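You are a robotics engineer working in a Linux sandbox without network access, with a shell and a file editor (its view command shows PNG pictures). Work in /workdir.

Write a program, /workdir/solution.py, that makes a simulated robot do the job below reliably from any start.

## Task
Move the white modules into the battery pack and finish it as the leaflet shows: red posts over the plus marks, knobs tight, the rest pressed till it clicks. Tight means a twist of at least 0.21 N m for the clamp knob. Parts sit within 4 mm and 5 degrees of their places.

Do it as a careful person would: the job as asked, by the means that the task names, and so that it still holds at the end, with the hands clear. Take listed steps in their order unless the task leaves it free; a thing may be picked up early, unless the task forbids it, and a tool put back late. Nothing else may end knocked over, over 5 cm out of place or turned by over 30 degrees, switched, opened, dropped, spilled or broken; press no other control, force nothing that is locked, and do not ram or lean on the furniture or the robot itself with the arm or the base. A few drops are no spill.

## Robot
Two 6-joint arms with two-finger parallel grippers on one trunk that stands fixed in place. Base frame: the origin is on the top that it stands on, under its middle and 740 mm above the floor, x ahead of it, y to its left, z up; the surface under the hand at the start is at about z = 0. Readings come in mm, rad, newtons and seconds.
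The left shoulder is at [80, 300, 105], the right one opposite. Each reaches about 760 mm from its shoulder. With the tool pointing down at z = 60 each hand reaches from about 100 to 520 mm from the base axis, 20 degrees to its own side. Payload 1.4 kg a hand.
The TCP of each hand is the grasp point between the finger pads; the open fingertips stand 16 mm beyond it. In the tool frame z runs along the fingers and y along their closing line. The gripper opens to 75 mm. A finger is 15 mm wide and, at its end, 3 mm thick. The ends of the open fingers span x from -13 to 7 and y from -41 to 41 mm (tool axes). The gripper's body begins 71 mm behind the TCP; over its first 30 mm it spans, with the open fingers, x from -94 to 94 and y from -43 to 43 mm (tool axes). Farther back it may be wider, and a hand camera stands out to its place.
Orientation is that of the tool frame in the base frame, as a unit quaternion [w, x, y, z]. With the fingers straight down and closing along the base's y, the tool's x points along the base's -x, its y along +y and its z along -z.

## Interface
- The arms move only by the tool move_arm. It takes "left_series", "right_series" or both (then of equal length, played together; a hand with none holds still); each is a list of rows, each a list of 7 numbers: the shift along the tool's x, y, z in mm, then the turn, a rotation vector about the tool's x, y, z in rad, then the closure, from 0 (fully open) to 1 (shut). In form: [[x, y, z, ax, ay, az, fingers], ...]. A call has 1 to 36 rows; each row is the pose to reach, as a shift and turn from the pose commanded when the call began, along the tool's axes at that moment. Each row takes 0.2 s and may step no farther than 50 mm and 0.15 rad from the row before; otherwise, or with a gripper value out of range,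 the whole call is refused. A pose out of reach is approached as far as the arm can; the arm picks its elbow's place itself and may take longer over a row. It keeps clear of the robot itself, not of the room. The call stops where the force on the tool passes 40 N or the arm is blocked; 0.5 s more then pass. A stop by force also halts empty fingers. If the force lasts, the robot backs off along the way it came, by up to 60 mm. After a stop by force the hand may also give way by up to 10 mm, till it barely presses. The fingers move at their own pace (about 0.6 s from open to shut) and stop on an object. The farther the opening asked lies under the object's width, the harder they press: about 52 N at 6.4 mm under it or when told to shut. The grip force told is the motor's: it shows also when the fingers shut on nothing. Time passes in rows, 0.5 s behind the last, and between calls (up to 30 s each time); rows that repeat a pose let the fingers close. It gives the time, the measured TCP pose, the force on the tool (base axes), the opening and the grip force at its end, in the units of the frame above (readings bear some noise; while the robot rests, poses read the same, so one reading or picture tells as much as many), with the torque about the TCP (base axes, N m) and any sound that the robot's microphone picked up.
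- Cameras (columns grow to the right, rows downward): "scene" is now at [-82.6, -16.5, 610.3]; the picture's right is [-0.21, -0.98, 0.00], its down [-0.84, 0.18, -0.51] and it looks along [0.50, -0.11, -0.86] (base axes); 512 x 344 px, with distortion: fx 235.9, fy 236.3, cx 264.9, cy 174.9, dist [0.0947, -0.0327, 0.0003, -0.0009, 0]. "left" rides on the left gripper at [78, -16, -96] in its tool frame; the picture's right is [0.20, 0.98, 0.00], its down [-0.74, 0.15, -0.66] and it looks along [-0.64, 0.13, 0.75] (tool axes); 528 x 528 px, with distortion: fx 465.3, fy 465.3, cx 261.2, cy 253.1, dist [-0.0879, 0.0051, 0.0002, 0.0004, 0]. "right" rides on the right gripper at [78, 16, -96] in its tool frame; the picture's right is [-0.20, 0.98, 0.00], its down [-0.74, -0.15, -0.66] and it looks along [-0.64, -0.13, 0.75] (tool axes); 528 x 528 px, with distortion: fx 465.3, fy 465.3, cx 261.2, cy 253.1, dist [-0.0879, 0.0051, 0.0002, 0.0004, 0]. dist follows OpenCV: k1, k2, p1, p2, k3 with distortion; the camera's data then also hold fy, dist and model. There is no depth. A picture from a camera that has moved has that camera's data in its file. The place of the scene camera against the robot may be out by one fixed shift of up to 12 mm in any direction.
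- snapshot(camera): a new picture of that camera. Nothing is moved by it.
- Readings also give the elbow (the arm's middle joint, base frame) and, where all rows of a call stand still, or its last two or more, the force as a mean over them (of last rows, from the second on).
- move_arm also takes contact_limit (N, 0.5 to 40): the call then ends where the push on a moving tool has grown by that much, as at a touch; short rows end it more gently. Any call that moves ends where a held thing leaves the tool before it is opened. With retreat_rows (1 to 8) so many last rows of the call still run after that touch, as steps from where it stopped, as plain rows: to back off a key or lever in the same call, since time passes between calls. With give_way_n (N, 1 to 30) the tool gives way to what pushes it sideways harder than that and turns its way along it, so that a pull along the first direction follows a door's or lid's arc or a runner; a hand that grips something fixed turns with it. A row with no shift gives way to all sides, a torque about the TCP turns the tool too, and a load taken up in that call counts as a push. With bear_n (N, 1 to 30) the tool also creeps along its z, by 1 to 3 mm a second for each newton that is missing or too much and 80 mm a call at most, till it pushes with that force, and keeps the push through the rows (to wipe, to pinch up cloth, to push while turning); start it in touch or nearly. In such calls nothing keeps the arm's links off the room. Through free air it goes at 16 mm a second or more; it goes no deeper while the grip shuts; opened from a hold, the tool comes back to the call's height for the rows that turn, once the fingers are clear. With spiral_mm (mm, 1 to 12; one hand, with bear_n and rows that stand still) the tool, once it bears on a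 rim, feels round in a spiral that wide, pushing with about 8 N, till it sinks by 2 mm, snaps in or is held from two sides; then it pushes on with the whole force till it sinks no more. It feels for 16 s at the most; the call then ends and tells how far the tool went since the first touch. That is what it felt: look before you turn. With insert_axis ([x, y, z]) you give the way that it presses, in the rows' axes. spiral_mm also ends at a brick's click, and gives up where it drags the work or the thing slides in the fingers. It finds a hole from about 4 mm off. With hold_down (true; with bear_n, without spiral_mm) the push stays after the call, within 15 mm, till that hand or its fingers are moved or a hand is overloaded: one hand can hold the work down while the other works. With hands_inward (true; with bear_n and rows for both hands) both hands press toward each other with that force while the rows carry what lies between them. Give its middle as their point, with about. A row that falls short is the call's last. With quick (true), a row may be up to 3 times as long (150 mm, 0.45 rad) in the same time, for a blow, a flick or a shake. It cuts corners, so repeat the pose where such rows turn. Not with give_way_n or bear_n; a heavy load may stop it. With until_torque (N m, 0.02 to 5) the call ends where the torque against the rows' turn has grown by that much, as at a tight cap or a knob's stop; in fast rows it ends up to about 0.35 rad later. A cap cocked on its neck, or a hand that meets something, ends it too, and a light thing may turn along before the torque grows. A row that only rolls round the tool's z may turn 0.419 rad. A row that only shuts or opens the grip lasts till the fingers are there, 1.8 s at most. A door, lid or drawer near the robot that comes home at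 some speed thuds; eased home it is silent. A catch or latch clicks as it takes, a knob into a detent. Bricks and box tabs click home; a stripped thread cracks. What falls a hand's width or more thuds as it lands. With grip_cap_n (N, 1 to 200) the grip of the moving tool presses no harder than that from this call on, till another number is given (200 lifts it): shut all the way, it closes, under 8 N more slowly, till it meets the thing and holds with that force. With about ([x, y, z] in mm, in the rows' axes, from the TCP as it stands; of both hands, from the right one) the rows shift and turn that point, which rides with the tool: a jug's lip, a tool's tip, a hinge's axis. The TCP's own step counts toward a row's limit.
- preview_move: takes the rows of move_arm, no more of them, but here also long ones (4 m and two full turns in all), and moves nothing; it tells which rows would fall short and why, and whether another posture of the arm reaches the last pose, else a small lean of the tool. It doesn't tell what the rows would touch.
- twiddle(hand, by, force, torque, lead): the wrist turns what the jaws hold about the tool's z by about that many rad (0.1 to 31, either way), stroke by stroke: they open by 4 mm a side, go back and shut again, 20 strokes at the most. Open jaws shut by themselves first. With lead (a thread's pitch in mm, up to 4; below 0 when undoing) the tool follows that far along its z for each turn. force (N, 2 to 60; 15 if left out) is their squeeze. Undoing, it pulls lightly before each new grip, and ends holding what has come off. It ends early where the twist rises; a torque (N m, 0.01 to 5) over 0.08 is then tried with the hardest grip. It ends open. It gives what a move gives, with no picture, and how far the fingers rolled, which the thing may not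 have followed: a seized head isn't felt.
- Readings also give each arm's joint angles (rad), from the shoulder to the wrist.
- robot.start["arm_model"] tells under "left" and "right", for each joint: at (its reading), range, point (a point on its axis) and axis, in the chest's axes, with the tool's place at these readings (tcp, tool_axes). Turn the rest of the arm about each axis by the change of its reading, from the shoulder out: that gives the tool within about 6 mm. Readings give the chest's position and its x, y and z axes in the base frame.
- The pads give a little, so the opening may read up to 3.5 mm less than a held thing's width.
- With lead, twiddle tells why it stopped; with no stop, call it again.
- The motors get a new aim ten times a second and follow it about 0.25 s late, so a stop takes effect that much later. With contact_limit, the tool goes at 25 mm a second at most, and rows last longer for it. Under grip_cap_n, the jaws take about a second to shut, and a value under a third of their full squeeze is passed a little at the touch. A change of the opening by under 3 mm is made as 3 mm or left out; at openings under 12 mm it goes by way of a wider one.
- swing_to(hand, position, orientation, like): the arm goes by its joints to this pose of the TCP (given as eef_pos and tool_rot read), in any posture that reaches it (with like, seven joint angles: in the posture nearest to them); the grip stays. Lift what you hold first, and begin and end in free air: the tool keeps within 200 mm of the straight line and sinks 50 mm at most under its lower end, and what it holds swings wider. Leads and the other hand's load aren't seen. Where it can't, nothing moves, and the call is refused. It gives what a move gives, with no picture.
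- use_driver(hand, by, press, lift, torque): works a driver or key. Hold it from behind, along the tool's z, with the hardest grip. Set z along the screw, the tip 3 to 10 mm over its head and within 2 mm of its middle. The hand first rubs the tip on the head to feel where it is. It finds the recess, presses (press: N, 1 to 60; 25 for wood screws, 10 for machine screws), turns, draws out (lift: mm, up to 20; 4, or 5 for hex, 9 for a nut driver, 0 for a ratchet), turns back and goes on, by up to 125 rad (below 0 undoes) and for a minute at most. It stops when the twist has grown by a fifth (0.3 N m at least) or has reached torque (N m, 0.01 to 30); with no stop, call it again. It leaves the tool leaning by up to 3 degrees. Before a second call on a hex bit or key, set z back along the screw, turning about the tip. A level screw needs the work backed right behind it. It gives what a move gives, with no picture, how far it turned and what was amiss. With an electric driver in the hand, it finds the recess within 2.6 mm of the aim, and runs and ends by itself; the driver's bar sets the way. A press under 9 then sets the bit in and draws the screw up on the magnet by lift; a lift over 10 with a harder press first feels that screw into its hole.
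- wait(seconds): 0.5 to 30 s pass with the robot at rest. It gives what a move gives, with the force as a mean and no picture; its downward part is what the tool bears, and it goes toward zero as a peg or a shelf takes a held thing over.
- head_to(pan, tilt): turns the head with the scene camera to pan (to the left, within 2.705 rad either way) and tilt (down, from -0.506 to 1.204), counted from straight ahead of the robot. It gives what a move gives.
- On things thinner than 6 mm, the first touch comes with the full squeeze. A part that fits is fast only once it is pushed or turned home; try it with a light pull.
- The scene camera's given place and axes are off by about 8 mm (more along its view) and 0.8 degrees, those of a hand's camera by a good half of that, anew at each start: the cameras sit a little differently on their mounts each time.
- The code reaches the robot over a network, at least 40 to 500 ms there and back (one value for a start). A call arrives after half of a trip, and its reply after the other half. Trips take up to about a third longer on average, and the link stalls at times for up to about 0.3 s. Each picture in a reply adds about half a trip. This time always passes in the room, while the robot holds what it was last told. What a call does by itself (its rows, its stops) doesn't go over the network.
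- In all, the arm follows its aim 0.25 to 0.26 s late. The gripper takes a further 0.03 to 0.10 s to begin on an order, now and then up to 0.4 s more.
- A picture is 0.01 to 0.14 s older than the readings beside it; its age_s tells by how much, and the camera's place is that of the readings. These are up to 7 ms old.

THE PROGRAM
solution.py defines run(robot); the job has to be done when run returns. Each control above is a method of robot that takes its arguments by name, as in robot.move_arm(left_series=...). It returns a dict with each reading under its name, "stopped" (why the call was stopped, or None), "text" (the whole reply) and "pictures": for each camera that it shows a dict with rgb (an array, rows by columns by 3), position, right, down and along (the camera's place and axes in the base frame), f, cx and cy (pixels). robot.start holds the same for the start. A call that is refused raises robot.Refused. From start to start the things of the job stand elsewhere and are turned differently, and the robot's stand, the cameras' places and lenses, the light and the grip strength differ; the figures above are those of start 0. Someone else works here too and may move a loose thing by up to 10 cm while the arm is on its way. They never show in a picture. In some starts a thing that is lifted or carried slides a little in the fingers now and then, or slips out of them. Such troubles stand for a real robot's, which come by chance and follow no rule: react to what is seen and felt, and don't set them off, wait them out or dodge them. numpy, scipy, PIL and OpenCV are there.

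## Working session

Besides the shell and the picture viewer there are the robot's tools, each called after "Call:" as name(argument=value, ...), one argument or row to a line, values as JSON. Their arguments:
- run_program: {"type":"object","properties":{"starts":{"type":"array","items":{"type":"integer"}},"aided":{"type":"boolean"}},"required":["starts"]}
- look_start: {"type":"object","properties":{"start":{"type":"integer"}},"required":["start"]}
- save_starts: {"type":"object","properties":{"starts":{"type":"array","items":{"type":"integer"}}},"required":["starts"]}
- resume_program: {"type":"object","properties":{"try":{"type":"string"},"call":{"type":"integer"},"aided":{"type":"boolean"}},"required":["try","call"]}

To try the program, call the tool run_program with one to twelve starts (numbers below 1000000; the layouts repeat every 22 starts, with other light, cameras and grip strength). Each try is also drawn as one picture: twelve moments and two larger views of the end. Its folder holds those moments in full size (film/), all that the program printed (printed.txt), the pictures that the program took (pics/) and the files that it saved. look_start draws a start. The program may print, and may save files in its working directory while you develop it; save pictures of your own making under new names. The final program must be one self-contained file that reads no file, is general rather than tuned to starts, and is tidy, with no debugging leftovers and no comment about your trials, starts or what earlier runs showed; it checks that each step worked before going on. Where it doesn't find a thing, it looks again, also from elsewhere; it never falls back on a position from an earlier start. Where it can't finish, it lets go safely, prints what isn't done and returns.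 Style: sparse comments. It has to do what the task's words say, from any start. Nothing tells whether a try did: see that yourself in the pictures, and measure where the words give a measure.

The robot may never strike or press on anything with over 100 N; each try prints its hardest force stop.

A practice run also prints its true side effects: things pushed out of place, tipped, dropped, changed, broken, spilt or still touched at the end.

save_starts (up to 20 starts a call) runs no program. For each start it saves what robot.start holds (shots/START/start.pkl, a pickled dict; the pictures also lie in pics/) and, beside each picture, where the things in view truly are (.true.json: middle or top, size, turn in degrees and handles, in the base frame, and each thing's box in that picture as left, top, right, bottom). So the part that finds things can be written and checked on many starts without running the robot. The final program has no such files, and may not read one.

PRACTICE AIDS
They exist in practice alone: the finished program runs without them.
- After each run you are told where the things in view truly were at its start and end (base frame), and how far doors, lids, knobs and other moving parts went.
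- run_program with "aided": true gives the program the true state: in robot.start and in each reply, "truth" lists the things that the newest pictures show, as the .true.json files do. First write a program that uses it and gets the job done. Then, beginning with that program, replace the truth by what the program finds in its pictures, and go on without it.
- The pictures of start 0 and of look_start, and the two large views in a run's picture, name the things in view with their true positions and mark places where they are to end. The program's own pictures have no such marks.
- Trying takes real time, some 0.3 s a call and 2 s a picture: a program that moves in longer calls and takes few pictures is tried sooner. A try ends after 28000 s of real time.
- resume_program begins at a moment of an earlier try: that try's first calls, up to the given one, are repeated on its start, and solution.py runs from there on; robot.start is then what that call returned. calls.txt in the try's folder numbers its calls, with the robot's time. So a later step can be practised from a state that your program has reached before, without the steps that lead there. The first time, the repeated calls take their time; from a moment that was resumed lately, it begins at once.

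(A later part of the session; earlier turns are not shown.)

```bash
cd /workdir && sed -n 420,900p final.py
```

```text
              [box(60, y, 40, hy, 0, z, "any", edges=False) for y in (-300, 300) for hy, z in ((104, 5), (40, 60))])
CASING = Shape([box(-45, 0, 57, 54, -110, -65, "any"), box(35, 0, 30, 25, -135, -105, "any"),
                box(0, 0, 22, 40, -26, 2, "any").moved(pose((78, 0, -96), ry(-0.71)))])

# The room that the robot itself keeps clear: balls about the hand (centre, radius), and rods (ends, radius).
FINGER_BALLS = np.array([(2, 2, 10, 8), (3, 10, -27, 9), (-4, 13, -58, 18), (-33, 1, -28, 18), (-74, 6, -64, 27)], float)
HAND_BALLS = np.array([(-44, -19, -85, 24), (-44, 19, -85, 24), (-19, 0, -77, 45), (-49, 0, -136, 37), (-50, 0, -176, 43),
                       (88, -19, -109, 16), (65, -9, -117, 14)], float)
WRIST_BLOCK, MAST = (-62, 0, 67, 75), ((0, 0, 0), (-160, 0, 560), 26)
FIXED_RODS = [((32, 0, 33), (-248, 0, 557), 23), ((-14, 0, -39), (1, 0, 29), 51)] + \
    [((64, y - 83, 35), (64, y + 83, 35), 35) for y in (-300, 300)]
SHOULDER_RODS = [((-3, 0, -7), (-3, 0, 37), 46), ((0, 0, 0), (0, 0, UPPER), 31)]
PARKED_RADIUS, WRIST_RADIUS = 60.0, 76.0


def finger_solids(gap, outline=FINGER):
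    solids = []
    for s in (-1, 1):
        rings = [oblong(x0, x1, *sorted((s * (gap / 2 + i), s * (gap / 2 + o))), z) for z, x0, x1, i, o in outline]
        solids += [Solid(rings[k:k + 2], "dark", rims=False, ribs=False, edges=k < 2) for k in range(3)]
    return solids


@functools.lru_cache(32)
def fingers_shape(gap):
    """The room that the fingers take up, their hollow backs filled in."""
    return Shape(finger_solids(gap, [(z, min(x0, z - 20) if z < 0 else x0, *rest) for z, x0, *rest in FINGER]))


@functools.lru_cache(8)
def gripper_shape(gap):
    return Shape([box(-42, 0, 54, 75, -100, -63, "dark", edges=False)] + finger_solids(gap))


# The parts, upright, with the origin in the middle of the foot.

BAY, POST, STUD, FLOOR = 66.0, 43.0, 160.0, 10.0
BOTH = (-1, 1)


def ramp(x0, x1, y0, y1, z0, z1, bevel, inset, colour):
    rings = [oblong(x0, x1, y0, y1, z0), oblong(x0, x1, y0, y1, z1 - bevel),
             oblong(*(np.array([x0, x1, y0, y1]) + bevel * np.array(inset)), z1)]
    return Solid(rings, colour)


def chassis_solids():
    solids = [box(0, -24, 175.6, 89.5, FLOOR - 0.1, FLOOR, "steel"), box(0, -24, 175, 89, 0, FLOOR - 0.2, "any", edges=False)]
    for s in BOTH:
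        solids += [ramp(-146.0, 146.0, 58.5, 65.5, FLOOR, 27.5, 2.0, (0, 0, 1, 0), "dark"),
                   ramp(139.7, 146.8, -58.5, 58.5, FLOOR, 38.0, 2.0, (1, 0, 0, 0), "dark"),
                   turned(STUD, 0, ((6, FLOOR), (6, 67)), "shiny"), turned(STUD, 0, ((3, 67), (3, 83), (2, 84)), "shiny")]
        solids += [ramp(k * BAY - 7.25, k * BAY + 7.25, 48.4, 59.0, FLOOR, 28.0, 2.5, (1, -1, 1, 0), "dark") for k in range(-2, 3)]
        solids += [mark((k - 1.5) * BAY, 36, 11, 2.75, FLOOR, "dark" if k % 2 else "red") for k in range(4)]
        solids += [mark((k - 1.5) * BAY, 36, 2.75, 11, FLOOR, "red") for k in (0, 2)]
        if s < 0:
            for solid in solids[2:]:
                solid.moved(flat(0, 0, math.pi))
    return solids + socket(-75, -94, 25.55, 9.57, 5, FLOOR, 21.2, "dark") + socket(75, -94, 20.55, 12.55, 5, FLOOR, 21.2, "orange")


def module_solids():
    solids = [Solid([oblong(-25 + i, 25 - i, -58 + i, 58 - i, z, 0.8) for z, i in ((0, 1.5), (5, 0.3))], "dark", False, False),
              pillow(0, 0, 25, 58, 4.5, 57, "white", 1.5)]
    for s, colour in ((1, "red"), (-1, "dark")):
        solids += [mark(0, s * 43.3, 21, 11.2, 57, colour), turned(0, s * POST, ((9, 57), (9, 59.5)), colour, n=12),
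                   turned(0, s * POST, ((4, 59.5), (4, 70.3), (2.5, 72)), "copper", n=12, rims=False)]
    return solids


def spacer_solids(ribbed=True):
    ribs = [box(0, k * 11.2, 6.7, 2.46, 0, 55.2, "dark", bulk=k % 2 == 0) for k in range(-4, 5) if ribbed]
    return [box(0, 0, 4.55 if ribbed else 6.7, 47.2, 0, 55.2, "dark"), box(0, 0, 6.7, 11, 55.2, 82.1, "dark", 1.5)] + ribs


def frame_solids():
    return [solid for s in BOTH for solid in (box(0, s * 21, 144, 6, 0, 8, "brass"), box(s * 160, 0, 16, 27, 0, 8, "brass"),
                                              dot(s * STUD, 0, 4.1, 8, "any"))]


def knob_solids():
    return [turned(0, 0, ((7.5, 0), (7.5, 16)), "any"), turned(0, 0, ((15.1, 16), (15.1, 30)), "sky", n=10), dot(0, 0, 3.45, 30, "any")]


def link_solids():
    return [pillow(0, 0, 44, 9.9, 0, 18, "orange", 1.3)] + \
        [dot(s * BAY / 2, 0, r, z, colour) for s in BOTH for r, z, colour in ((6.1, 18, "dark"), (5.4, 0, "any"))]


def cap_solids(colour):
    return [turned(0, 0, ((10, 0), (10, 19), (8, 21)), colour)]


def monitor_solids():
    return [box(0, 0, 20, 4, 0, 11, "dark"), pillow(0, 0, 28.2, 10.9, 9.3, 49.2, "green", 2.2)] + \
        [mark(0, s * 31.2, 23, 8.2, 10.9, "shiny").moved(pose(R=rx(s * math.pi / 2))) for s in BOTH]


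def plug_solids():
    return [box(0, 0, 15, 7, 0, 11, "dark"), pillow(0, 0, 21.05, 12.9, 9.4, 27.4, "orange", 2.2), box(0, 0, 12, 5.7, 27, 41, "orange"),
            pillow(0, 0, 24, 8.4, 39.5, 53.7, "orange", 3.5)]


def stand_solids():
    return [box(0, 0, 84.2, 26, 0, 4, "steel")] + socket(-44, 0, 26.5, 10.5, 5, 4, 16, "steel") + \
        socket(44, 0, 21.6, 13.5, 5, 4, 16, "steel")


def rack_solids():
    return [box(0, 0, 105, 40, 0, 6, "steel")] + [box(k * 44 + s * 9.9, 0, 1.7, 30, 6, 21.6, "shiny") for k in range(-2, 3) for s in BOTH]


def rest_solids():
    return [box(s * 100, 0, 6, 36, 0, 14, "steel") for s in BOTH] + [box(0, 0, 100, 8, 0, 4, "steel")]


def leaflet_solids():
    return [Solid([oblong(-218, 218, -2, 170, 0), oblong(-218, 218, 105, 170, 280)], "any", edges=False)]


def lying(shape, R):
    """The pose in which a shape, turned by R, rests on the table with its middle over the origin."""
    middle = R @ shape.middle
    return pose((-middle[0], -middle[1], -(shape.corners @ R[2]).min()), R)


class Grasp:
    """A pose of the tool in a part's frame. With a skew, the fingers come at entry and turn the part as they shut."""

    def __init__(self, T, width, cost=0.0, skew=0.0, axis=(0, 0, 1), overlap=25.0):
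        self.T, self.width, self.cost = T, width, cost
        pads = pose(apply(T, (0, 0, 10)))
        self.entry = pads @ pose(R=rot(skew * np.array(axis))) @ inv(pads) @ T
        self.span = width / math.cos(skew) + overlap * abs(math.tan(skew))


def pinches(point, across, width, leans, toward=(0, 0, -1), cost=0.0):
    """Grasps that close along across, with the ends of the pads on point, coming in along toward, leant by these degrees."""
    grasps = []
    for y in (unit(across), -unit(across)):
        for lean in leans:
            z = rot(y * lean * DEG) @ toward
            grasps.append(Grasp(pose(point - 10 * z, np.column_stack([np.cross(y, z), y, z])), width, cost))
    return grasps


def fan(most, step):
    return np.arange(-most, most + step / 2, step)


def all_round(z, width, count, first, leans, y=0.0, cost=0.0):
    turns = (first + np.arange(count) / count) * math.pi
    return [g for a in turns for g in pinches((0, y, z), (math.cos(a), math.sin(a), 0), width, leans, cost=cost)]


X, Y, Z = np.eye(3)


def frame_grasps():
    """Those near the middle, from which the camera sees a hole, cost least."""
    grasps = [g for x in fan(66, 22) for a in fan(32, 8) for g in pinches((x, 0, 7.3 + abs(a) / 12), Y, 54, [a], cost=abs(x) / 45)]
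    for grasp in grasps:
        holes = apply(inv(grasp.T), [(s * STUD, 0, 8) for s in BOTH]) - (78, 0, -96)
        grasp.cost += 2.5 * (np.min(holes[:, 0] / holes[:, 2]) < -1.65)
    return grasps


def steep(points, across, width, least, most, toward=(0, 0, -1)):
    leans = np.outer(BOTH, np.arange(least, most + 1, 7)).ravel()
    return [g for point in points for g in pinches(point, across, width, leans, toward, 0.5)]


class Kind:
    def __init__(self, name, solids, count, colour, anchor, period, rests=((0, 0),), mass=0.0, grasps=(), makeshifts=(),
                 falls=(), rightings=(), handles=(), holes=()):
        """colour, anchor: a patch by which it is spotted; period: of its symmetry about z; rests: its turns about x and y;
        makeshifts, handles: grasps that only serve to carry it or to draw it to a better place;
        falls, rightings: its rests and grasps once it has fallen over; holes: where along x its foot takes a post."""
        self.name, self.shape, self.count, self.mass = name, Shape(solids), count, mass
        self.colour, self.anchor, self.period, self.holes = colour, np.array(anchor, float), period * DEG, holes
        self.rests, self.falls = ([lying(self.shape, rx(a * DEG) @ ry(b * DEG)) for a, b in group] for group in (rests, falls))
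        self.grasps, self.makeshifts, self.rightings, self.handles = (
            [g for g in group if gap_between(fingers_shape(round(g.width) + 2), g.T, self.shape, np.eye(4), 1) > -0.4]
            for group in (grasps, makeshifts, rightings, handles))

    def has_fallen(self, T):
        return all(T[2, :3] @ rest[2, :3] < 0.95 for rest in self.rests)


CHASSIS = Kind("chassis", chassis_solids(), 1, "orange", (75, -94, 20), 360)
MODULE = Kind("module", module_solids(), 4, "red", (0, 43, 57), 360, mass=0.42, grasps=pinches((0, 0, 41), X, 50, fan(50, 10)),
              makeshifts=[g for y in fan(40, 20) for g in pinches((0, y, 43), X, 50, fan(60, 10), cost=abs(y) / 30)],
              handles=[g for s in BOTH for g in all_round(68.5, 8, 12, 0, (-56, -48, -40, 40, 48, 56), s * POST, 3.0)],
              falls=((0, 90), (0, -90), (90, 0), (-90, 0)),
              rightings=[g for s in BOTH for y in fan(16, 16) for g in steep([(-10 * s, y, 28.5)], Z, 57, 0, 56, s * X)] +
              steep([(0, y, 40) for y in fan(25, 25)], X, 50, 42, 70))
SPACER = Kind("cooling spacer", spacer_solids(), 5, "dark", (0, 0, 50), 180, mass=0.04,
              grasps=pinches((0, 0, 70), X, 13.4, fan(40, 10)), makeshifts=steep([(0, 0, 70)], X, 13.4, 50, 60),
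              falls=((0, 90), (90, 0)), rightings=steep([(3 * s, 0, 70) for s in BOTH], Y, 22, 34, 104))
FRAME = Kind("clamp frame", frame_solids(), 1, "brass", (0, 0, 8), 180, mass=0.15, grasps=frame_grasps())
KNOB = Kind("clamp knob", knob_solids(), 2, "sky", (0, 0, 26), 36, mass=0.02, grasps=all_round(26, 28.7, 5, 0.1, fan(36, 12)),
            makeshifts=all_round(25, 28.7, 5, 0.1, (-54, -45, 45, 54)),
            falls=((0, 90), (0, 65), (0, 180)), rightings=steep([(0, 0, 23)], Y, 28.7, 41, 174))
LINK = Kind("busbar link", link_solids(), 3, "orange", (0, 0, 14), 180, mass=0.04, grasps=pinches((0, 0, 15), Y, 19.8, fan(40, 10)),
            makeshifts=[g for x in fan(32, 16) for g in pinches((x, 0, 14), Y, 19.8, fan(60, 10), cost=abs(x) / 40)],
            falls=((90, 0), (0, 90), (180, 0)), holes=(-BAY / 2, BAY / 2),
            rightings=[g for s in BOTH for g in steep([(0, -2 * s, 9)], Z, 18, 0, 56, s * Y)] +
            steep([(0, 0, 13)], Y, 19.8, 45, 60) + steep([(0, 0, 5)], Y, 19.8, 0, 56, Z))
CAP_GRASPS = dict(mass=0.01, grasps=all_round(16, 20, 6, 0, fan(36, 12)), makeshifts=all_round(15, 20, 6, 0, (-52, -44, 44, 52)),
                  falls=((0, 90), (0, 180)), holes=(0,),
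                  rightings=steep([(2 * s, 0, 14) for s in BOTH], Y, 20, 41, 104) + steep([(0, 0, 7)], Y, 20, 111, 180))
RED_CAP = Kind("red cap", cap_solids("red"), 1, "red", (0, 0, 14), 1, **CAP_GRASPS)
BLACK_CAP = Kind("black cap", cap_solids("dark"), 1, "dark", (0, 0, 12), 1, **CAP_GRASPS)
MONITOR = Kind("cell monitor", monitor_solids(), 1, "green", (0, 0, 30), 180, ((-90, 0), (0, 0)), mass=0.04,
               grasps=pinches((0, 0, 32), X, 56.4, fan(120, 6)) +
               [g for x in fan(16, 16) for g in pinches((x, 0, 41), Y, 21.8, fan(48, 8), cost=abs(x) / 12)] +
               [g for s in BOTH for g in pinches((21 * s, 0, 34), Y, 21.8, fan(12, 4), ry(38 * DEG * s) @ -Z, 2.5)],
               makeshifts=[g for s in BOTH for z in (20, 41) for g in pinches((0, -4 * s, z), X, 56.4, fan(60, 10), s * Y, 0.5)] +
               [g for s in BOTH for x in fan(12, 12) for g in pinches((x, -s, 24.6), Z, 49.2, fan(60, 10), s * Y, 1.0)],
               falls=((0, 90), (0, 180)),
               rightings=steep([(0, 0, 33)], Y, 21.8, 34, 174) + steep([(0, 0, 32)], X, 56.4, 126, 160))
PLUG = Kind("service plug", plug_solids(), 1, "orange", (0, 0, 30), 180, ((-100, 0), (0, 0)), mass=0.04,
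            grasps=pinches((0, 0, 20), X, 42.1, fan(120, 6)) + pinches((0, 0, 46.5), X, 47.5, fan(120, 6), cost=1.5) +
            pinches((0, 0, 46.5), Y, 16.8, fan(50, 10)) +
            [g for s in BOTH for y, z, width, cost in ((6, 22, 42.1, 0.3), (3.5, 46.5, 47.5, 1.0))
             for g in pinches((0, -y * s, z), X, width, fan(12, 2), rx(56 * DEG * s) @ -Z, cost)],
            makeshifts=[g for s in BOTH for g in pinches((0, -2 * s, 26.8), Z, 53.7, fan(60, 10), s * Y, 1.0) +
                        pinches((0, -3 * s, 19), X, 42.1, fan(70, 7), s * Y, 0.5)],
            falls=((0, 85), (0, 180)),
            rightings=steep([(0, 0, 21)], Y, 25.8, 34, 174) + steep([(0, 0, 20)], X, 42.1, 126, 160))
STAND = Kind("plug stand", stand_solids(), 1, "steel", (0, 0, 4), 360)
RACK = Kind("spacer rack", rack_solids(), 1, "steel", (0, 0, 6), 180)
SLOTS = [pose((k * 44, 0, 6)) for k in range(-2, 3)]
FULL_RACK = Kind("full rack", rack_solids() + [s.moved(T) for T in SLOTS for s in spacer_solids(False)], 1, "dark", (0, 0, 45), 180)
REST = Kind("frame rest", rest_solids(), 1, "steel", (0, 0, 6), 180)
LEAFLET = Kind("leaflet", leaflet_solids(), 1, "white", (0, 0, 0), 360)
KINDS = (CHASSIS, FRAME, MODULE, LINK, PLUG, MONITOR, STAND, KNOB, RED_CAP, FULL_RACK, RACK, SPACER, REST, BLACK_CAP, LEAFLET)


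# Pictures, and the edges that a shape shows in them.

TABLE_RGB = np.array([94.0, 125.0, 155.0])


def lookup(img, uv):
    uv = np.asarray(uv, np.float32)
    grid = uv.reshape(-1, 2)
    pad = -len(grid) % 256
    grid = np.vstack([grid, np.zeros((pad + 256 * (not len(grid)), 2), np.float32)]).reshape(-1, 256, 2)
    out = cv2.remap(img, grid, None, cv2.INTER_LINEAR, borderMode=cv2.BORDER_REPLICATE)
    return out.reshape(-1, *img.shape[2:])[:uv.size // 2].reshape(*uv.shape[:-1], *img.shape[2:])


class Balance:
    """The blue top's colour as one camera shows it. The camera's cast is the shift of tint that fits both the greys and the top."""

    def __init__(self):
        self.counts, self.cast, self.colours = np.zeros((160, 160)), np.zeros(2), []

    def learn_cast(self, tints):
        self.counts += np.histogram2d(*tints.T, 160, [(-0.8, 0.8)] * 2)[0]
        shifts = np.stack(np.meshgrid(*[np.arange(-0.795, 0.8, 0.01)] * 2, indexing="ij"), -1)
        blue = np.log((TABLE_RGB[[0, 2]] + 10) / (TABLE_RGB[1] + 10))
        top = np.roll(cv2.GaussianBlur(self.counts, (0, 0), 2), np.round(-100 * blue).astype(int), (0, 1))
        grey = cv2.GaussianBlur(self.counts, (0, 0), 5)
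        fit = (top + 1e-3) * (grey + 0.01 * grey.max() + 1e-3) * np.exp(-0.5 * np.sum(shifts ** 2, axis=-1) / 0.22 ** 2)
        self.cast = shifts[np.unravel_index(fit.argmax(), fit.shape)]

    def table(self, rgb):
        c = cv2.blur(rgb.astype(np.float32), (3, 3))[::4, ::4].reshape(-1, 3) + 10
        tints, lit = np.log(c[:, [0, 2]] / c[:, 1:2]), c[:, 1] > 55
        if len(self.colours) < 12:
            self.learn_cast(tints[lit & (c.max(1) < 260)])
        u, v = (tints - self.cast).T
        blue = lit & (v - u > 0.3) & (u > -0.5) & (u < -0.08) & (v > 0.05)
        colour = np.median(c[blue], axis=0) - 10 if blue.sum() > 50 else TABLE_RGB
        if blue.mean() > 0.12:
            self.colours.append(colour)
        return np.median(self.colours, axis=0) if self.colours else colour


class View:
    def __init__(self, picture, balance):
        rgb = np.ascontiguousarray(picture["rgb"], np.uint8)
        self.h, self.w = rgb.shape[:2]
        self.f = np.array([picture["f"], picture.get("fy", picture["f"])], float)
        self.c = np.array([picture["cx"], picture["cy"]], float)
        self.K = np.array([[self.f[0], 0, self.c[0]], [0, self.f[1], self.c[1]], [0, 0, 1]])
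        dist = np.asarray(picture.get("dist", np.zeros(5)), float)
        mx, my = cv2.initUndistortRectifyMap(self.K, dist, None, self.K, (self.w, self.h), cv2.CV_32FC1)
        self.valid = ((mx > 1) & (my > 1) & (mx < self.w - 2) & (my < self.h - 2)).astype(np.float32)
        self.valid[[0, 1, -2, -1]] = self.valid[:, [0, 1, -2, -1]] = 0
        gain = (TABLE_RGB / balance.table(rgb)).astype(np.float32)
        rgb = np.minimum(rgb * gain / gain.min(), 255)
        self.rgb = cv2.remap(rgb, mx, my, cv2.INTER_CUBIC, borderMode=cv2.BORDER_REPLICATE) * gain.min()
        c = np.maximum(cv2.GaussianBlur(self.rgb, (0, 0), 0.6), 0) + 10
        u, v = np.log(c[..., 0] / c[..., 1]), np.log(c[..., 2] / c[..., 1])
        burnt = cv2.remap(rgb.min(2), mx, my, cv2.INTER_LINEAR) > 235
        self.glare = 0.7 * (cv2.remap(rgb[..., :2].min(2), mx, my, cv2.INTER_LINEAR) > 225).astype(np.float32)
        self.hue, self.sat = np.degrees(np.arctan2(v, u)), np.where(burnt, 0, np.hypot(u, v))
        self.light = np.log(c.mean(2) / (TABLE_RGB.mean() + 10))
        axes = np.column_stack([picture["right"], picture["down"], picture["along"]])
        left, _, right = np.linalg.svd(axes)
        self.told = pose(picture["position"], left @ right)
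        rays = self.rays(np.stack(np.meshgrid(np.arange(self.w), np.arange(self.h)), -1))
        dip = -rays @ self.told[2, :3] / np.linalg.norm(rays, axis=-1)
        self.sheen = np.interp(dip, (0, 0.1, 0.25, 0.45), (0, 0.6, 0.5, 0)) * np.clip(1 + 3 * self.light, 0, 1)
        self.maps = {}

    def like(self, colour):
        """How well each pixel fits a colour, from 0 to 1; sheen pales bright colours at a grazing angle."""
        colour = COLOUR_NAMES[colour] if not isinstance(colour, str) else colour
        if colour not in self.maps:
            hue, spread, s0, s1, l0, l1 = COLOURS[colour]
            s1 = s1 + 0.5 * np.clip(0.7 - np.exp(self.light), 0, 0.25) * (colour == "dark")
            off = np.maximum(np.abs((self.hue - hue + 180) % 360 - 180) - spread, 0) / 7
            pale = np.maximum(np.maximum(s0 * (1 - self.sheen) - self.sat, self.sat - s1), 0) / (0.035 + 0.15 * s0)
            dim = np.maximum(np.maximum(math.log(l0 + 0.01) - self.light, self.light - math.log(l1)), 0) / 0.18
            self.maps[colour] = np.exp(-0.5 * (off ** 2 + pale ** 2 + dim ** 2)).astype(np.float32)
        return self.maps[colour]

    def likes(self, colours, uv):
        out = np.ones(uv.shape[:-1], np.float32)
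        for c in np.unique(colours):
            if c != ANY:
                out[colours == c] = lookup(np.maximum(self.like(c), self.glare) if c in METALS else self.like(c), uv[colours == c])
        return out

    def project(self, P):
        return P[..., :2] / np.maximum(P[..., 2:], 1.0) * self.f + self.c

    def rays(self, uv):
        uv = np.asarray(uv, float)
        return np.concatenate([(uv - self.c) / self.f, np.ones(uv.shape[:-1] + (1,))], -1)

    def on_level(self, camera, uv, z):
        d = self.rays(uv) @ camera[:3, :3].T
        return camera[:3, 3] + d * ((z - camera[2, 3]) / np.minimum(d[..., 2:], -0.02))


def cast(rays, camera, scene):
    """Inverse depth, colour and index of what rays (camera's frame) hit in scene, a list of (shape, pose)."""
    near = np.maximum(-(rays @ camera[2, :3]) / max(camera[2, 3], 1.0), 0)
    colour = np.where(near > 1 / 1100, TABLE, ANY)
    which = np.full(len(rays), -1)
    lengths = np.linalg.norm(rays, axis=1)
    for k, (shape, T) in enumerate(scene):
        M = inv(T) @ camera
        to = (shape.middle - M[:3, 3]) @ M[:3, :3]
        gap = to @ to - shape.radius ** 2
        rows = np.flatnonzero(rays @ to > math.sqrt(gap) * lengths) if gap > 0 else np.arange(len(rays))
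        if len(rows):
            w, solid = shape.cast(M[:3, 3], rays[rows] @ M[:3, :3].T)
            hit = w > near[rows]
            rows = rows[hit]
            near[rows], colour[rows], which[rows] = w[hit], shape.colours[solid[hit]], k
    return near, colour, which


class Edges:
    """Points on the edges that scene[index] shows, with their normals in the picture and the colours beside them."""

    def __init__(self, view, camera, scene, index, step=4.0, most=700, border=0):
        shape, T = scene[index]
        M = inv(camera) @ T
        front = shape.planes[:, :3] @ inv(M)[:3, 3] > shape.planes[:, 3]
        a, b, f1, f2, crease = shape.edges.T
        P = apply(M, shape.corners)
        ids = np.flatnonzero(((front[f1] != front[f2]) | (front[f1] & (crease > 0))) & (np.maximum(P[a, 2], P[b, 2]) > 30))
        A, B = P[a[ids]], P[b[ids]]
        za, zb = np.maximum(A[:, 2], 30), np.maximum(B[:, 2], 30)
        t0, t1 = (za - A[:, 2]) / (zb - A[:, 2] + 1e-9), 1 - (zb - B[:, 2]) / (za - B[:, 2] + 1e-9)
        count = np.linalg.norm(view.project(A + t1[:, None] * (B - A)) - view.project(A + t0[:, None] * (B - A)), axis=1) / step
        count = np.where(count > 0.35, np.clip(np.round(count), 1, 400), 0).astype(int)
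        k = np.repeat(np.arange(len(ids)), count)
        s = (np.arange(count.sum()) - (np.cumsum(count) - count)[k] + 0.5) / count[k]
        edge, t = ids[k], t0[k] + (t1 - t0)[k] * s * za[k] / (s * za[k] + (1 - s) * zb[k])
        along = P[b[edge]] - P[a[edge]]
        Q = P[a[edge]] + t[:, None] * along
        uv = view.project(Q)
        d = view.project(Q + 1e-3 * along) - uv
        normal = np.column_stack([-d[:, 1], d[:, 0]]) / (np.linalg.norm(d, axis=1, keepdims=True) + 1e-12)
        keep = (Q[:, 2] > 30) & (uv.min(1) > -border) & (uv[:, 0] < view.w + border) & (uv[:, 1] < view.h + border)
        keep = np.flatnonzero(keep if border else keep & (lookup(view.valid, uv) > 0.99))
        edge, t, Q, uv, normal = edge[keep], t[keep], Q[keep], uv[keep], normal[keep]

        reach = np.array([0, -0.7, 0.7, -2.2, 2.2])[:, None, None]
        near, colour, which = (v.reshape(5, -1) for v in cast(view.rays(uv + reach * normal).reshape(-1, 3), camera, scene))
        own = 1 / Q[:, 2]
        kink = np.abs(near[1] + near[2] - 2 * own) * view.f[0] / (0.7 * own)
        keep = (near[0] < 1 / (Q[:, 2] - 0.3)) & ((which[1] == index) | (which[2] == index))
        keep &= (near[3:].max(0) < 1 / (Q[:, 2] - 4)) | np.all((which[3:] == index) | (near[3:] < own), axis=0)
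        keep &= (colour[1] != colour[2]) | (kink > 0.5)
        keep &= (colour[3] != colour[4]) | (colour[1] == colour[2])
        keep &= (colour[1] == colour[3]) & (colour[2] == colour[4])
        keep = np.flatnonzero(keep)
        self.thinned = max(1.0, len(keep) / most)
        keep = keep[(np.arange(min(most, len(keep))) * self.thinned).astype(int)]
        self.edge, self.t, self.uv, self.normal = edge[keep], t[keep], uv[keep], normal[keep]
        self.points = apply(inv(M), Q[keep])
        self.left, self.right = colour[3, keep], colour[4, keep]
        self.telling = self.left != self.right
        self.length = step * self.thinned

    def __len__(self):
        return len(self.t)

    def search(self, view, reach, keep=3):
        """The likeliest places of each edge along its normal, and how well they fit."""
        s = np.arange(-reach - 3, reach + 3.1, 0.5)
        line = self.uv[:, None] + s[None, :, None] * self.normal[:, None]
        aside = 1.2 * self.normal[:, None, ::-1] * (1, -1)
        rgb = (lookup(view.rgb, line) + lookup(view.rgb, line + aside) + lookup(view.rgb, line - aside)) / 3
        grad = np.linalg.norm(rgb[:, 7:-1 - 2] + rgb[:, 6:-2 - 2] - rgb[:, 4:-4 - 2] - rgb[:, 3:-5 - 2], axis=2) / 3
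        line, s = line[:, 5:-5], s[6:-6]
        level = rgb[:, 6:-6].mean(2)
        before, here, after = grad[:, :-2], grad[:, 1:-1], grad[:, 2:]
        line = line[:, 1:-1]
        off = 2.5 * self.normal[:, None]
        score = (view.likes(self.left, line - off) + 0.02) * (view.likes(self.right, line + off) + 0.02)
        rising = np.sign(rgb[:, 8:-4].sum(2) - rgb[:, 4:-8].sum(2))
        score[rising * (SHADE[self.right] - SHADE[self.left])[:, None] == -2] = 0
        floor = (2.5 + 0.04 * level) ** 2
        score = score * here ** 2 / (here ** 2 + floor * np.where(self.telling, 4, 1)[:, None])
        score *= (here >= before) & (here > after) & (lookup(view.valid, line) > 0.99)
        place = s + 0.25 * np.clip((after - before) / np.maximum(2 * here - before - after, 1e-6), -1, 1)
        best = np.argsort(-score, axis=1)[:, :keep]
        self.found, self.score = np.take_along_axis(place, best, 1), np.take_along_axis(score, best, 1)
        self.score[~self.telling] *= 0.5
        return self

    def errors(self, view, M, sigma):
        """The points in the camera's frame at pose M, how far each lies off its found edge, and its weight."""
        Q = apply(M, self.points)
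        r = self.found - np.sum((view.project(Q) - self.uv) * self.normal, axis=1)[:, None]
        w = self.score * np.exp(-0.5 * (r / sigma) ** 2)
        total = w.sum(1)
        return Q, (w * r).sum(1) / (total + 1e-9), total / (total + 0.15)

    def jacobian(self, view, Q, about=0.0):
        """Derivatives of the errors by a shift and a turn of the points, in the camera's frame."""
        g = self.normal * view.f / Q[:, 2:]
        g = np.column_stack([g, -np.sum(g * Q[:, :2], axis=1) / Q[:, 2]])
        return np.hstack([g, np.cross(Q - about, g)])

    def agreement(self, view, uv, gap=2.5):
        """How well the colours beside the edges fit if these stand at uv (edges by guesses by 2), for each guess."""
        k = self.telling
        off = gap * self.normal[k][:, None]
        fit = view.likes(self.left[k], uv[k] - off) * view.likes(self.right[k], uv[k] + off)
        swapped = view.likes(self.left[k], uv[k] + off) * view.likes(self.right[k], uv[k] - off)
        inside = lookup(view.valid, uv[k])
        return ((fit - 0.7 * swapped * fit) * inside).sum(0) / (0.5 * inside.sum(0) + 0.5 * k.sum() + 1e-6)


# What is believed about the arms' errors, the cameras and the things: one Kalman filter.

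TOLD_MOUNT = {"left": pose((78.3, -16.15, -95.4), rot((-0.5997, -0.4876, 1.3035))),
              "right": pose((78.1, 16.2, -97.9), rot((-0.5147, -0.6328, 1.6893)))}
OFFSET, FLEX, PLAY, BASE, SLACK, MOUNT = (slice(6 * k, 6 * k + 6) for k in range(6))
ARM_MEAN = np.concatenate([np.zeros(6), np.array([0, 0.04, -0.04, 0.42, 0.55, 0]) * DEG,
                           np.array([-0.18, -0.05, 0, -0.07, -0.13, -0.09]) * DEG, spread((0, 0, -1.3), (0, -1, 0)), np.zeros(12)])
ARM_SD = np.concatenate([np.array([0.7, 0.7, 0.7, 2.4, 1.6, 3.2]) * DEG, np.array([0, 0.05, 0.06, 0.15, 0.15, 0]) * DEG,
                         np.full(6, 0.06 * DEG), spread((9, 4, 2.5), (0.4, 0.5, 0)), spread(0.35, 0.09), spread(3.5, 0.3)])
ON_TABLE = spread((60, 60, 0.15), (0.1, 0.1, 15))
LYING = spread((60, 60, 0.8), (2.5, 2.5, 15))
PERCHED = spread((8, 8, 5), 9)


class Thing:
    def __init__(self, kind, T, at):
        self.kind, self.shape, self.T, self.at = kind, kind.shape, T, at
        self.hand, self.width = None, 0.0
        self.loose, self.fallen, self.dropped = kind.mass > 0, False, False
        self.support = self.setbacks = self.unseen = self.votes = 0

    def __repr__(self):
        return self.kind.name


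class Posture:
```

```bash
cd /workdir && grep -n "joints_of\|\.edge\b\|fitted" src/[a-k]_*.py src/x_*.py | head -20; sed -n 900,1300p final.py
```

```text
src/a_base.py:137:def joints_of(hand, read):
src/d_view.py:162:        self.edge, self.t, self.uv, self.normal = edge[keep], t[keep], uv[keep], normal[keep]
src/f_find.py:313:        """Takes in a picture: known things are fitted, those that have gone are dropped, missing ones are sought."""
src/f_find.py:317:        fitted = self.track(eye, view, known, farthest)
src/f_find.py:319:            if thing in fitted:
src/f_find.py:330:        fitted += self.discover(eye, view)
src/f_find.py:331:        for thing in fitted if eye in HANDS else ():
src/f_find.py:334:        return fitted
src/i_cell.py:60:        fitted = []
src/i_cell.py:63:            fitted += self.eyes.look("scene")
src/i_cell.py:64:        return fitted
src/j_job.py:81:        fitted = self.eyes.track(hand, view, others)
src/j_job.py:95:        return fitted
src/k_work.py:253:        fitted = self.eyes.look(hand)
src/k_work.py:254:        dbg('wound', knob in fitted, mmdeg(difference(inv(self.chassis.T) @ knob.T, np.eye(4)))) #dbg
class Posture:
    """An arm as it is read: its joints, the way each moved last, the finger gap and the force that it exerts."""

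    def __init__(self, hand):
        self.hand, self.q, self.way, self.gap, self.push = hand, np.zeros(6), np.zeros(6), 75.0, np.zeros(6)
        self.held = None
        self.seen_at = None

    def weight(self, frames):
        torque = own_weight(frames)
        if self.held:
            centre = apply(frames[-1] @ self.held.T, self.held.shape.middle)
            torque = torque + torque_of(frames, centre, np.array([0, 0, -9.81 * self.held.kind.mass]))
        return torque


class World:
    def __init__(self):
        self.arms = {hand: Posture(hand) for hand in HANDS}
        self.at = {"left": slice(0, 36), "right": slice(36, 72), "scene": slice(72, 78)}
        self.x = np.concatenate([ARM_MEAN, ARM_MEAN, np.zeros(6)])
        self.x[self.at["right"]][MOUNT][2] = 2.5
        self.P = np.diag(np.concatenate([ARM_SD, ARM_SD, spread(10, 0.7)]) ** 2)
        self.head, self.things, self.spare = None, [], []
        self.rng = np.random.default_rng(0)

    def all(self, kind):
        return [thing for thing in self.things if thing.kind is kind]

    def add(self, kind, T, sd, like=None):
        if not self.spare:
            self.spare.append(slice(len(self.P), len(self.P) + 6))
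            self.P = np.pad(self.P, (0, 6))
        thing = Thing(kind, T, self.spare.pop())
        self.things.append(thing)
        self.define(thing, T, sd, like)
        return thing

    def remove(self, thing):
        self.things.remove(thing)
        self.spare.append(thing.at)

    def define(self, thing, T, sd, like=None):
        """Sets a thing's pose anew; like, a pose and its derivatives, is what it stands or hangs on."""
        thing.T = T
        J = np.zeros((6, len(self.P)))
        if like is not None:
            J[:, :like[1].shape[1]] = lever(T[:3, 3] - like[0][:3, 3]) @ like[1]
        JP = J @ self.P
        self.P[thing.at], self.P[:, thing.at] = JP, JP.T
        self.P[thing.at, thing.at] = JP @ J.T + np.diag(sd ** 2)

    def loosen(self, at, sd, arm=np.zeros(3)):
        self.P[at, at] += lever(arm) @ np.diag(sd ** 2) @ lever(arm).T

    def shake(self, things, shift):
        """Allows for things having slid by that much on the table, all together."""
        J = np.zeros((len(self.P), 6))
        for thing in things:
            J[thing.at] = lever(thing.T[:3, 3] - things[0].T[:3, 3]) * spread((shift, shift, 0), (0, 0, shift / 4))
        self.P += J @ J.T

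    def attach(self, thing, hand, grasp):
        """Hands a thing over to the fingers, which centre it and square it up as they shut."""
        (T, JT), (W, JW) = self.tool(hand, True), self.place(thing)
        kept = np.array([1, 0, 1, 0, 1, 0])
        off = kept * difference(inv(T) @ W @ grasp.T, np.eye(4))
        J = kept[:, None] * (both_turned(T).T @ (lever(T[:3, 3] - W[:3, 3]) @ JW - JT))
        thing.hand, thing.width, self.arms[hand].held = hand, grasp.width, thing
        thing.setbacks = thing.unseen = 0
        self.define(thing, nudged(np.eye(4), off) @ inv(grasp.T), np.zeros(6), (np.eye(4), J))
        self.loosen(thing.at, spread((0.6, 0.4, 0.6), (0.7, 1.5, 0.7)), thing.T[:3, 3])

    def detach(self, thing, T, sd, like):
        self.arms[thing.hand].held, thing.hand = None, None
        self.define(thing, T, sd, like)

    def arm_pose(self, hand, q, way, derivatives=False):
        x, arm = self.x[self.at[hand]], self.arms[hand]
        weight = arm.weight(chain(hand, q)) - arm.push
        frames = chain(hand, q + x[OFFSET] + x[FLEX] * weight + x[PLAY] * way)
        foot = pose(arm_foot(hand))
        base = nudged(foot, x[BASE]) @ inv(foot)
        T = nudged(base @ frames[-1], x[SLACK])
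        if not derivatives:
            return T
        J, joints = np.zeros((6, len(self.P))), both_turned(base) @ jacobian(frames)
        J[:, self.at[hand]][:, :30] = np.hstack([joints, joints * weight, joints * way, lever(T[:3, 3] - foot[:3, 3]), np.eye(6)])
        return T, J

    def tool(self, hand, derivatives=False):
        return self.arm_pose(hand, self.arms[hand].q, self.arms[hand].way, derivatives)

    def joints_for(self, hand, T, way):
        """The readings at which the tool truly stands at T."""
        q = within_limits(self.rough_joints(hand, T)[0])
        for _ in range(2):
            q = reach(hand, T @ inv(self.arm_pose(hand, q, way)) @ fk(hand, q))
        return q

    def rough_joints(self, hand, tools):
        """Roughly the readings for one or many poses of the tool, and how far they stay inside the arm's limits."""
        x, foot = self.x[self.at[hand]], pose(arm_foot(hand))
        return ik(hand, foot @ inv(nudged(foot, x[BASE])) @ tools, x[OFFSET])

    def links(self, hand, q):
        return chain(hand, q + self.x[self.at[hand]][OFFSET])

    def riding(self, hand, local, at):
        T, J = self.tool(hand, True)
        J = lever(T[:3, :3] @ local[:3, 3]) @ J
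        J[:, at] += both_turned(T)
        return T @ local, J

    def mount(self, hand):
        return nudged(TOLD_MOUNT[hand], self.x[self.at[hand]][MOUNT])

    def camera(self, eye):
        if eye in HANDS:
            return self.riding(eye, self.mount(eye), slice(self.at[eye].stop - 6, self.at[eye].stop))
        J = np.zeros((6, len(self.P)))
        J[:, self.at[eye]] = np.eye(6)
        return nudged(self.head, self.x[self.at[eye]]), J

    def place(self, thing):
        if thing.hand:
            return self.riding(thing.hand, thing.T, thing.at)
        J = np.zeros((6, len(self.P)))
        J[:, thing.at] = np.eye(6)
        return thing.T, J

    def where(self, thing):
        return self.tool(thing.hand) @ thing.T if thing.hand else thing.T

    def robot_parts(self, eye=None):
        parts = [(TRUNK, np.eye(4))]
        for hand, arm in self.arms.items():
            parts.append((gripper_shape(round(arm.gap, 1)), self.tool(hand)))
            if hand != eye:
                parts += list(zip(LINKS, self.links(hand, arm.q)))
        return parts

    def scene(self, eye):
        return [(thing.shape, self.where(thing)) for thing in self.things] + self.robot_parts(eye)

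    def aim(self, eye, view):
        """Takes in where a camera stood for a picture."""
        if eye in HANDS:
            arm = self.arms[eye]
            arm.q = ik(eye, view.told @ inv(TOLD_MOUNT[eye]))[0]
            moved = 9.0 if arm.seen_at is None else np.abs(arm.q - arm.seen_at).max()
            keep, arm.seen_at = math.exp(-moved / 0.5 - 0.1 * (moved > 0.002)), arm.q
            at = slice(self.at[eye].start + SLACK.start, self.at[eye].start + SLACK.stop)
            self.x[at] *= keep
            self.P[at] *= keep
            self.P[:, at] *= keep
            self.loosen(at, ARM_SD[SLACK] * math.sqrt(1 - keep ** 2))
        else:
            if self.head is not None:
                self.loosen(self.at[eye], spread(8, 0.7) * angle_between(self.head, view.told))
            self.head = view.told

    def state(self):
        return self.x.copy(), [thing.T for thing in self.things]

    def set_state(self, state, change=None):
        self.x = state[0].copy() if change is None else state[0] + change[:len(self.x)]
        for thing, T in zip(self.things, state[1]):
            thing.T = T if change is None else nudged(T, change[thing.at])

    def relative(self, eye, thing):
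        """The pose of a thing (None: the eye's own gripper) in a camera's frame, and its derivatives."""
        C, JC = self.camera(eye)
        T, JT = self.place(thing) if thing else self.tool(eye, True)
        return C, inv(C) @ T, both_turned(C).T @ (JT - lever(T[:3, 3] - C[:3, 3]) @ JC)

    def sweep(self, view, edges, M, S):
        """The best change of pose M, of covariance S, by the colours beside the edges."""
        Q = apply(M, edges.points)
        values, vectors = np.linalg.eigh(S)
        L = vectors * np.sqrt(np.maximum(values, 0))
        moves = L[:3].T + np.cross(L[3:].T, (Q - M[:3, 3])[:, None])
        B = (moves[..., :2] - moves[..., 2:] * (Q[:, :2] / Q[:, 2:])[:, None]) * view.f / Q[:, None, 2:]
        values, vectors = np.linalg.eigh(np.einsum("nji,nki->jk", B, B) / len(B))
        pixels = np.sqrt(np.maximum(values, 1e-9))
        if pixels.max() < 1.8 or edges.telling.sum() < 6:
            return np.zeros(6), min(pixels.max(), 6.0)
        B = np.einsum("nji,jk->nik", B, vectors).astype(np.float32)
        guesses = self.rng.normal(size=(int(np.clip(20 * np.prod(np.maximum(1, pixels / 2.5)), 150, 5000)), 6)) * 1.3
        guesses[0] = 0
        size = np.clip(0.12 * np.ptp(edges.uv, axis=0).min(), 1.5, 4.5)
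        for gap, jitter in ((size, 3.0), (min(size, 3.0), 1.5), (min(size, 2.5), 0.0)):
            uv = edges.uv[:, None].astype(np.float32) + (B @ guesses.T.astype(np.float32)).transpose(0, 2, 1)
            best = guesses[np.argsort(0.004 * np.sum(guesses ** 2, axis=1) - edges.agreement(view, uv, gap))[:20]]
            guesses = np.vstack([best, np.repeat(best, 15, 0) + self.rng.normal(size=(300, 6)) * np.minimum(jitter / pixels, 0.5)])
        return L @ vectors @ best[0], 2.5

    def best_fit(self, eye, view, thing, doubts, arm):
        """Fits a thing under ever wider doubts, of which a wider one has to do clearly better; gives whether it fits."""
        state, P = self.state(), self.P
        best = (0.2, state, P)
        for level, doubt in enumerate(doubts):
            self.set_state(state)
            self.P = P.copy()
            self.loosen(thing.at, doubt, arm)
            merit = (self.fit(eye, view, thing, least=0.27, gate=45) or 0) - 0.11 * level
            best = max(best, (merit, self.state(), self.P), key=lambda option: option[0])
            if best[0] > 0.66 - 0.22 * level:
                break
        self.set_state(best[1])
        self.P = best[2]
        return best[2] is not P

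    def fit(self, eye, view, thing, near=None, least=0.36, gate=30.0):
        """Fits a thing's edges in a picture; if the least share of them fits, takes the result in and gives its merit."""
        start, change = self.state(), np.zeros(len(self.P))
        index = self.things.index(thing) if thing else len(self.things) + 1 + (eye == "right") * (1 + len(LINKS))
        floor = np.diag((spread(0.12, 0.08) if eye in HANDS else spread(1.5, 0.8)) ** 2)
        C, M, H = self.relative(eye, thing)
        S = H @ self.P @ H.T + floor
        edges = Edges(view, C, self.scene(eye), index, step=5 if eye in HANDS else 2.5, most=220)
        if len(edges) < 8:
            return None
        searched = S
        if near is not None:
            N = both_turned(C).T @ np.diag(near ** -2.0) @ both_turned(C)
            searched = np.linalg.inv(np.linalg.inv(S) + N)
        offset, doubt = self.sweep(view, edges, M, searched)
        for sigma in (doubt, 1.2, 0.7) if doubt > 1.5 else (1.3, 0.7):
            pull = np.linalg.solve(S, offset)
            change = self.P @ H.T @ pull
            self.set_state(start, change)
            C, M, H = self.relative(eye, thing)
            S, base = H @ self.P @ H.T + floor, H @ change
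            edges = Edges(view, C, self.scene(eye), index, step=3.5 if eye in HANDS else 2, most=500)
            if len(edges) < 8:
                self.set_state(start)
                return None
            edges.search(view, math.ceil(2 * sigma + 1.5))
            offset = base + floor @ pull
            for wide in (1.5, 1, 1):
                moved = nudged(M, offset - base)
                Q, r, w = edges.errors(view, moved, wide * sigma)
                if thing is None:
                    w = w * (edges.points[:, 2] > -42) * edges.telling
                J = edges.jacobian(view, Q, moved[:3, 3])
                weighted = J.T * w * min(1, edges.length / 25) / (0.3 + 0.3 * sigma) ** 2
                A = weighted @ J
                offset = S @ np.linalg.solve(np.eye(6) + A @ S, A @ offset + weighted @ r)
        pull = np.linalg.solve(S, offset)
        faint = min(0.3, (0.4 * edges.telling.sum() + 4) / ((~edges.telling).sum() + 1))
        counted = np.where(edges.telling, 1.0, faint) * (True if thing else edges.points[:, 2] > -42)
        share = float(counted @ w / (counted.sum() + 2))
        if share < least or pull @ offset > gate:
            self.set_state(start)
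            return None
        PH = self.P @ H.T
        self.set_state(start, PH @ pull)
        self.P -= PH @ np.linalg.solve(np.eye(6) + A @ S, A) @ PH.T
        self.P = (self.P + self.P.T) / 2
        return share - 0.004 * pull @ offset


# Finding things in a picture by their colours.

def rests_period(kind, rest):
    return kind.period if abs(rest[2, 2]) > 0.9 else 2 * math.pi


class Finder:
    def __init__(self, world, ground, eye, view):
        self.ground, self.eye, self.view = ground, eye, view
        self.lifts = {FRAME: (14, 0) if world.all(REST) else (14,), SPACER: (6, 0)}
        self.cell = 1 if eye == "scene" else 3
        columns, rows = np.meshgrid(np.arange(0, view.w, self.cell), np.arange(0, view.h, self.cell))
        self.uv = np.stack([columns, rows], -1).astype(np.float32)
        self.rays = view.rays(self.uv).reshape(-1, 3)
        self.camera = world.camera(eye)[0]
        self.near = np.zeros(columns.shape, np.float32)
        self.known = np.full(columns.shape, -1)
        self.cover(world.scene(eye))

    def cover(self, scene):
        near, colour, which = (v.reshape(self.near.shape) for v in cast(self.rays, self.camera, scene))
        hit = (which >= 0) & (near > self.near)
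        self.near[hit], self.known[hit] = near[hit], colour[hit]

    def seeds(self, kind, most):
        """Middles of the patches of a kind's colour that nothing known accounts for."""
        view, level = self.view, apply(kind.rests[0], kind.anchor)[2]
        ground = view.on_level(self.camera, self.uv, level)
        depth = (ground - self.camera[:3, 3]) @ self.camera[:3, 2]
        usable = self.ground.holds(ground) & (depth < (1200 if self.eye == "scene" else 620))
        taken = cv2.dilate((self.known >= 0).astype(np.uint8), np.ones((3, 3), np.uint8)) > 0
        like = (view.like(kind.colour) * view.valid)[::self.cell, ::self.cell] * usable * ~taken
        patch = min(kind.shape.radius * 0.35, 40) if kind not in (CHASSIS, MODULE) else 12
        size = patch * view.f[0] / np.median(depth[usable]) / self.cell if usable.any() else 1
        around = cv2.GaussianBlur(view.like(kind.colour)[::self.cell, ::self.cell].copy(), (0, 0), 3 * max(size, 1))
        like = cv2.GaussianBlur(like, (0, 0), max(size, 1)) - around * (kind.shape.radius < 60)
        reach = 2 * int(max(size, 1.5)) + 1
        rows, columns = np.nonzero((like >= cv2.dilate(like, np.ones((reach, reach), np.uint8))) & (like > 0.1))
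        order = np.argsort(-like[rows, columns])[:most]
        return ground[rows[order], columns[order]]

    def match(self, kind, poses, slide):
        """The best of these poses, each shifted in the picture by up to slide (mm): its score and the pose."""
        view, camera, shape = self.view, self.camera, kind.shape
        into = inv(camera)
        middle = apply(into @ poses[0], shape.middle)
        corners = np.vstack([apply(into @ T, shape.hull) for T in poses])
        if corners[:, 2].min() < 40:
            return -1.0, poses[0]
        uv = view.project(corners)
        step = max(shape.radius * view.f[0] / middle[2] / (30 if shape.radius > 100 else 17), 0.7)
        pad = int(slide * view.f[0] / middle[2] / step) + 1
        low, count = uv.min(0) - (3 + pad) * step, np.minimum(np.ptp(uv, axis=0) / step, 150).astype(int) + 7 + 2 * pad
        grid = low + step * np.stack(np.meshgrid(np.arange(count[0]), np.arange(count[1])), -1)
        hidden = lookup(self.near, grid / self.cell)
        shown = lookup(view.valid, grid) * (hidden < 1 / (middle[2] + 0.2 * shape.radius))
        table = lookup(view.like("table"), grid)
        inside = {c: shown * ((lookup(view.like(c), grid) if c != ANY else 0.7 - 0.7 * table) * 1.3 - 0.3 - 0.7 * table)
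                  for c in np.unique(shape.colours)}
        main = np.bincount(shape.colours, [np.prod(np.sort(np.ptp(s.corners, axis=0))[1:]) for s in shape.solids]).argmax()
        around = shown * (hidden == 0) * (table - (lookup(view.like(main), grid) if main != ANY else 0))
        inner = grid[pad:-pad, pad:-pad]
        rays, best = view.rays(inner).reshape(-1, 3), (-1.0, poses[0])
        for T in poses:
            M = inv(T) @ camera
            near, solid = (v.reshape(inner.shape[:2]) for v in shape.cast(M[:3, 3], rays @ M[:3, :3].T))
            body = near > 0
            ring = (cv2.dilate(body.astype(np.uint8), np.ones((5, 5), np.uint8)) > 0) & ~body
            total, weights = 0.0, 1e-6
            for evidence, mask in [(around, ring)] + [(inside[c], body & (shape.colours[solid] == c)) for c in inside]:
                if mask.any():
                    weight = math.sqrt(mask.sum())
                    total = total + cv2.matchTemplate(evidence.astype(np.float32), mask.astype(np.float32), cv2.TM_CCORR) / weight
                    weights += weight
            if body.any() and total.max() / weights > best[0]:
                shift = (np.array(np.unravel_index(total.argmax(), total.shape))[::-1] - pad) * step
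                centre = apply(T, shape.middle)
                there = view.on_level(camera, view.project(apply(into, centre)) + shift, centre[2])
                best = (float(total.max() / weights), shifted(T, there - centre))
        return best

    def guess(self, kind, seed, rest):
        period = rests_period(kind, rest)
        stride = min(0.3, 14 / kind.shape.radius)
        yaws = np.linspace(0, period, math.ceil(period / stride), endpoint=False)
        anchor, eye = apply(rest, kind.anchor), self.camera[:3, 3]
        seed = eye + (seed - eye) * (anchor[2] - eye[2]) / (seed[2] - eye[2])
        poses = [flat(*seed[:2], yaw) @ pose((-anchor[0], -anchor[1], 0)) @ rest for yaw in yaws]
        score, T = self.match(kind, poses, 20 if kind in (CHASSIS, MODULE) else 0.7 * kind.shape.radius)
        if score > 0.1:
            centre = pose(apply(T, kind.shape.middle) * (1, 1, 0))
            turns = np.linspace(-1, 1, 7) * min(stride, period / 2) if period > 0.1 else [0]
            score, T = self.match(kind, [centre @ flat(0, 0, a) @ inv(centre) @ T for a in turns], 0.12 * kind.shape.radius)
        return score, T

    def leaflet(self):
        """The leaflet's pose by its lower edge: paper behind it, table before it and beside its ends."""
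        def strip(x0, x1, y0, y1):
            return np.array([(x, y, 0) for x in np.linspace(x0, x1, 9) for y in (y0, y1)])

        view, into = self.view, inv(self.camera)
        taken = cv2.dilate((self.known >= 0).astype(np.float32), np.ones((3, 3), np.uint8))
        paper, table = view.like("paper") * view.valid * (1 - taken), np.maximum(view.like("table") * view.valid, 0.7 * taken)
        parts = ((paper, strip(-200, 200, 5, 14)), (table, strip(-200, 200, -14, -7)), (table, strip(224, 250, -4, 12)),
                 (table, strip(-250, -224, -4, 12)), (paper, strip(170, 200, 5, 14)), (paper, strip(-200, -170, 5, 14)),
                 (1 - table, strip(-190, 190, 50, 110)))
        places = np.stack(np.meshgrid(np.arange(330, 740, 4), np.arange(-520, 521, 8), 0), -1).reshape(-1, 1, 3)
        best = (0.0, None)
        for yaw in np.arange(-0.5, 0.51, 0.04) - math.pi / 2:
            score, left = np.ones(len(places)), np.arange(len(places))
            for evidence, points in parts:
                uv = view.project(apply(into, places[left] + points @ rz(yaw).T))
                score[left] *= 0.15 + 0.85 * lookup(evidence, uv).mean(1)
                left = left[score[left] > max(best[0], 0.02)]
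            if len(left):
                k = left[score[left].argmax()]
                best = (float(score[k]), flat(*places[k, 0, :2], yaw))
        return best

    def guesses(self, kind, least, fallen):
        if kind is LEAFLET:
            found = [self.leaflet()] if self.eye == "scene" else []
        else:
            rests = [shifted(rest, (0, 0, lift)) for rest in kind.rests for lift in self.lifts.get(kind, (0,))]
            found = [self.guess(kind, seed, rest) for seed in self.seeds(kind, 6 + kind.count) for rest in rests + kind.falls * fallen]
        return [guess for guess in found if guess[0] > least]


class Glimpse:
    """What a close view shows of a part's colours where nothing known has them."""

    def __init__(self, finder, shape):
        self.view, self.camera, self.near, self.cell, self.shape = finder.view, finder.camera, finder.near.copy(), finder.cell, shape
        self.uv, known = finder.uv.reshape(-1, 2), finder.known.ravel()
        expected = np.where(known >= 0, known, np.where(finder.ground.holds(self.view.on_level(self.camera, self.uv, 0)), TABLE, ANY))
        usual = np.where(expected == ANY, 0.85, np.maximum(self.view.likes(expected, self.uv), 0.3)).astype(np.float32)
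        self.novelty = {c: ((self.view.likes(np.full(len(usual), c), self.uv) - usual) * lookup(self.view.valid, self.uv)).reshape(self.near.shape)
                        for c in np.unique(shape.skin[2])}
```

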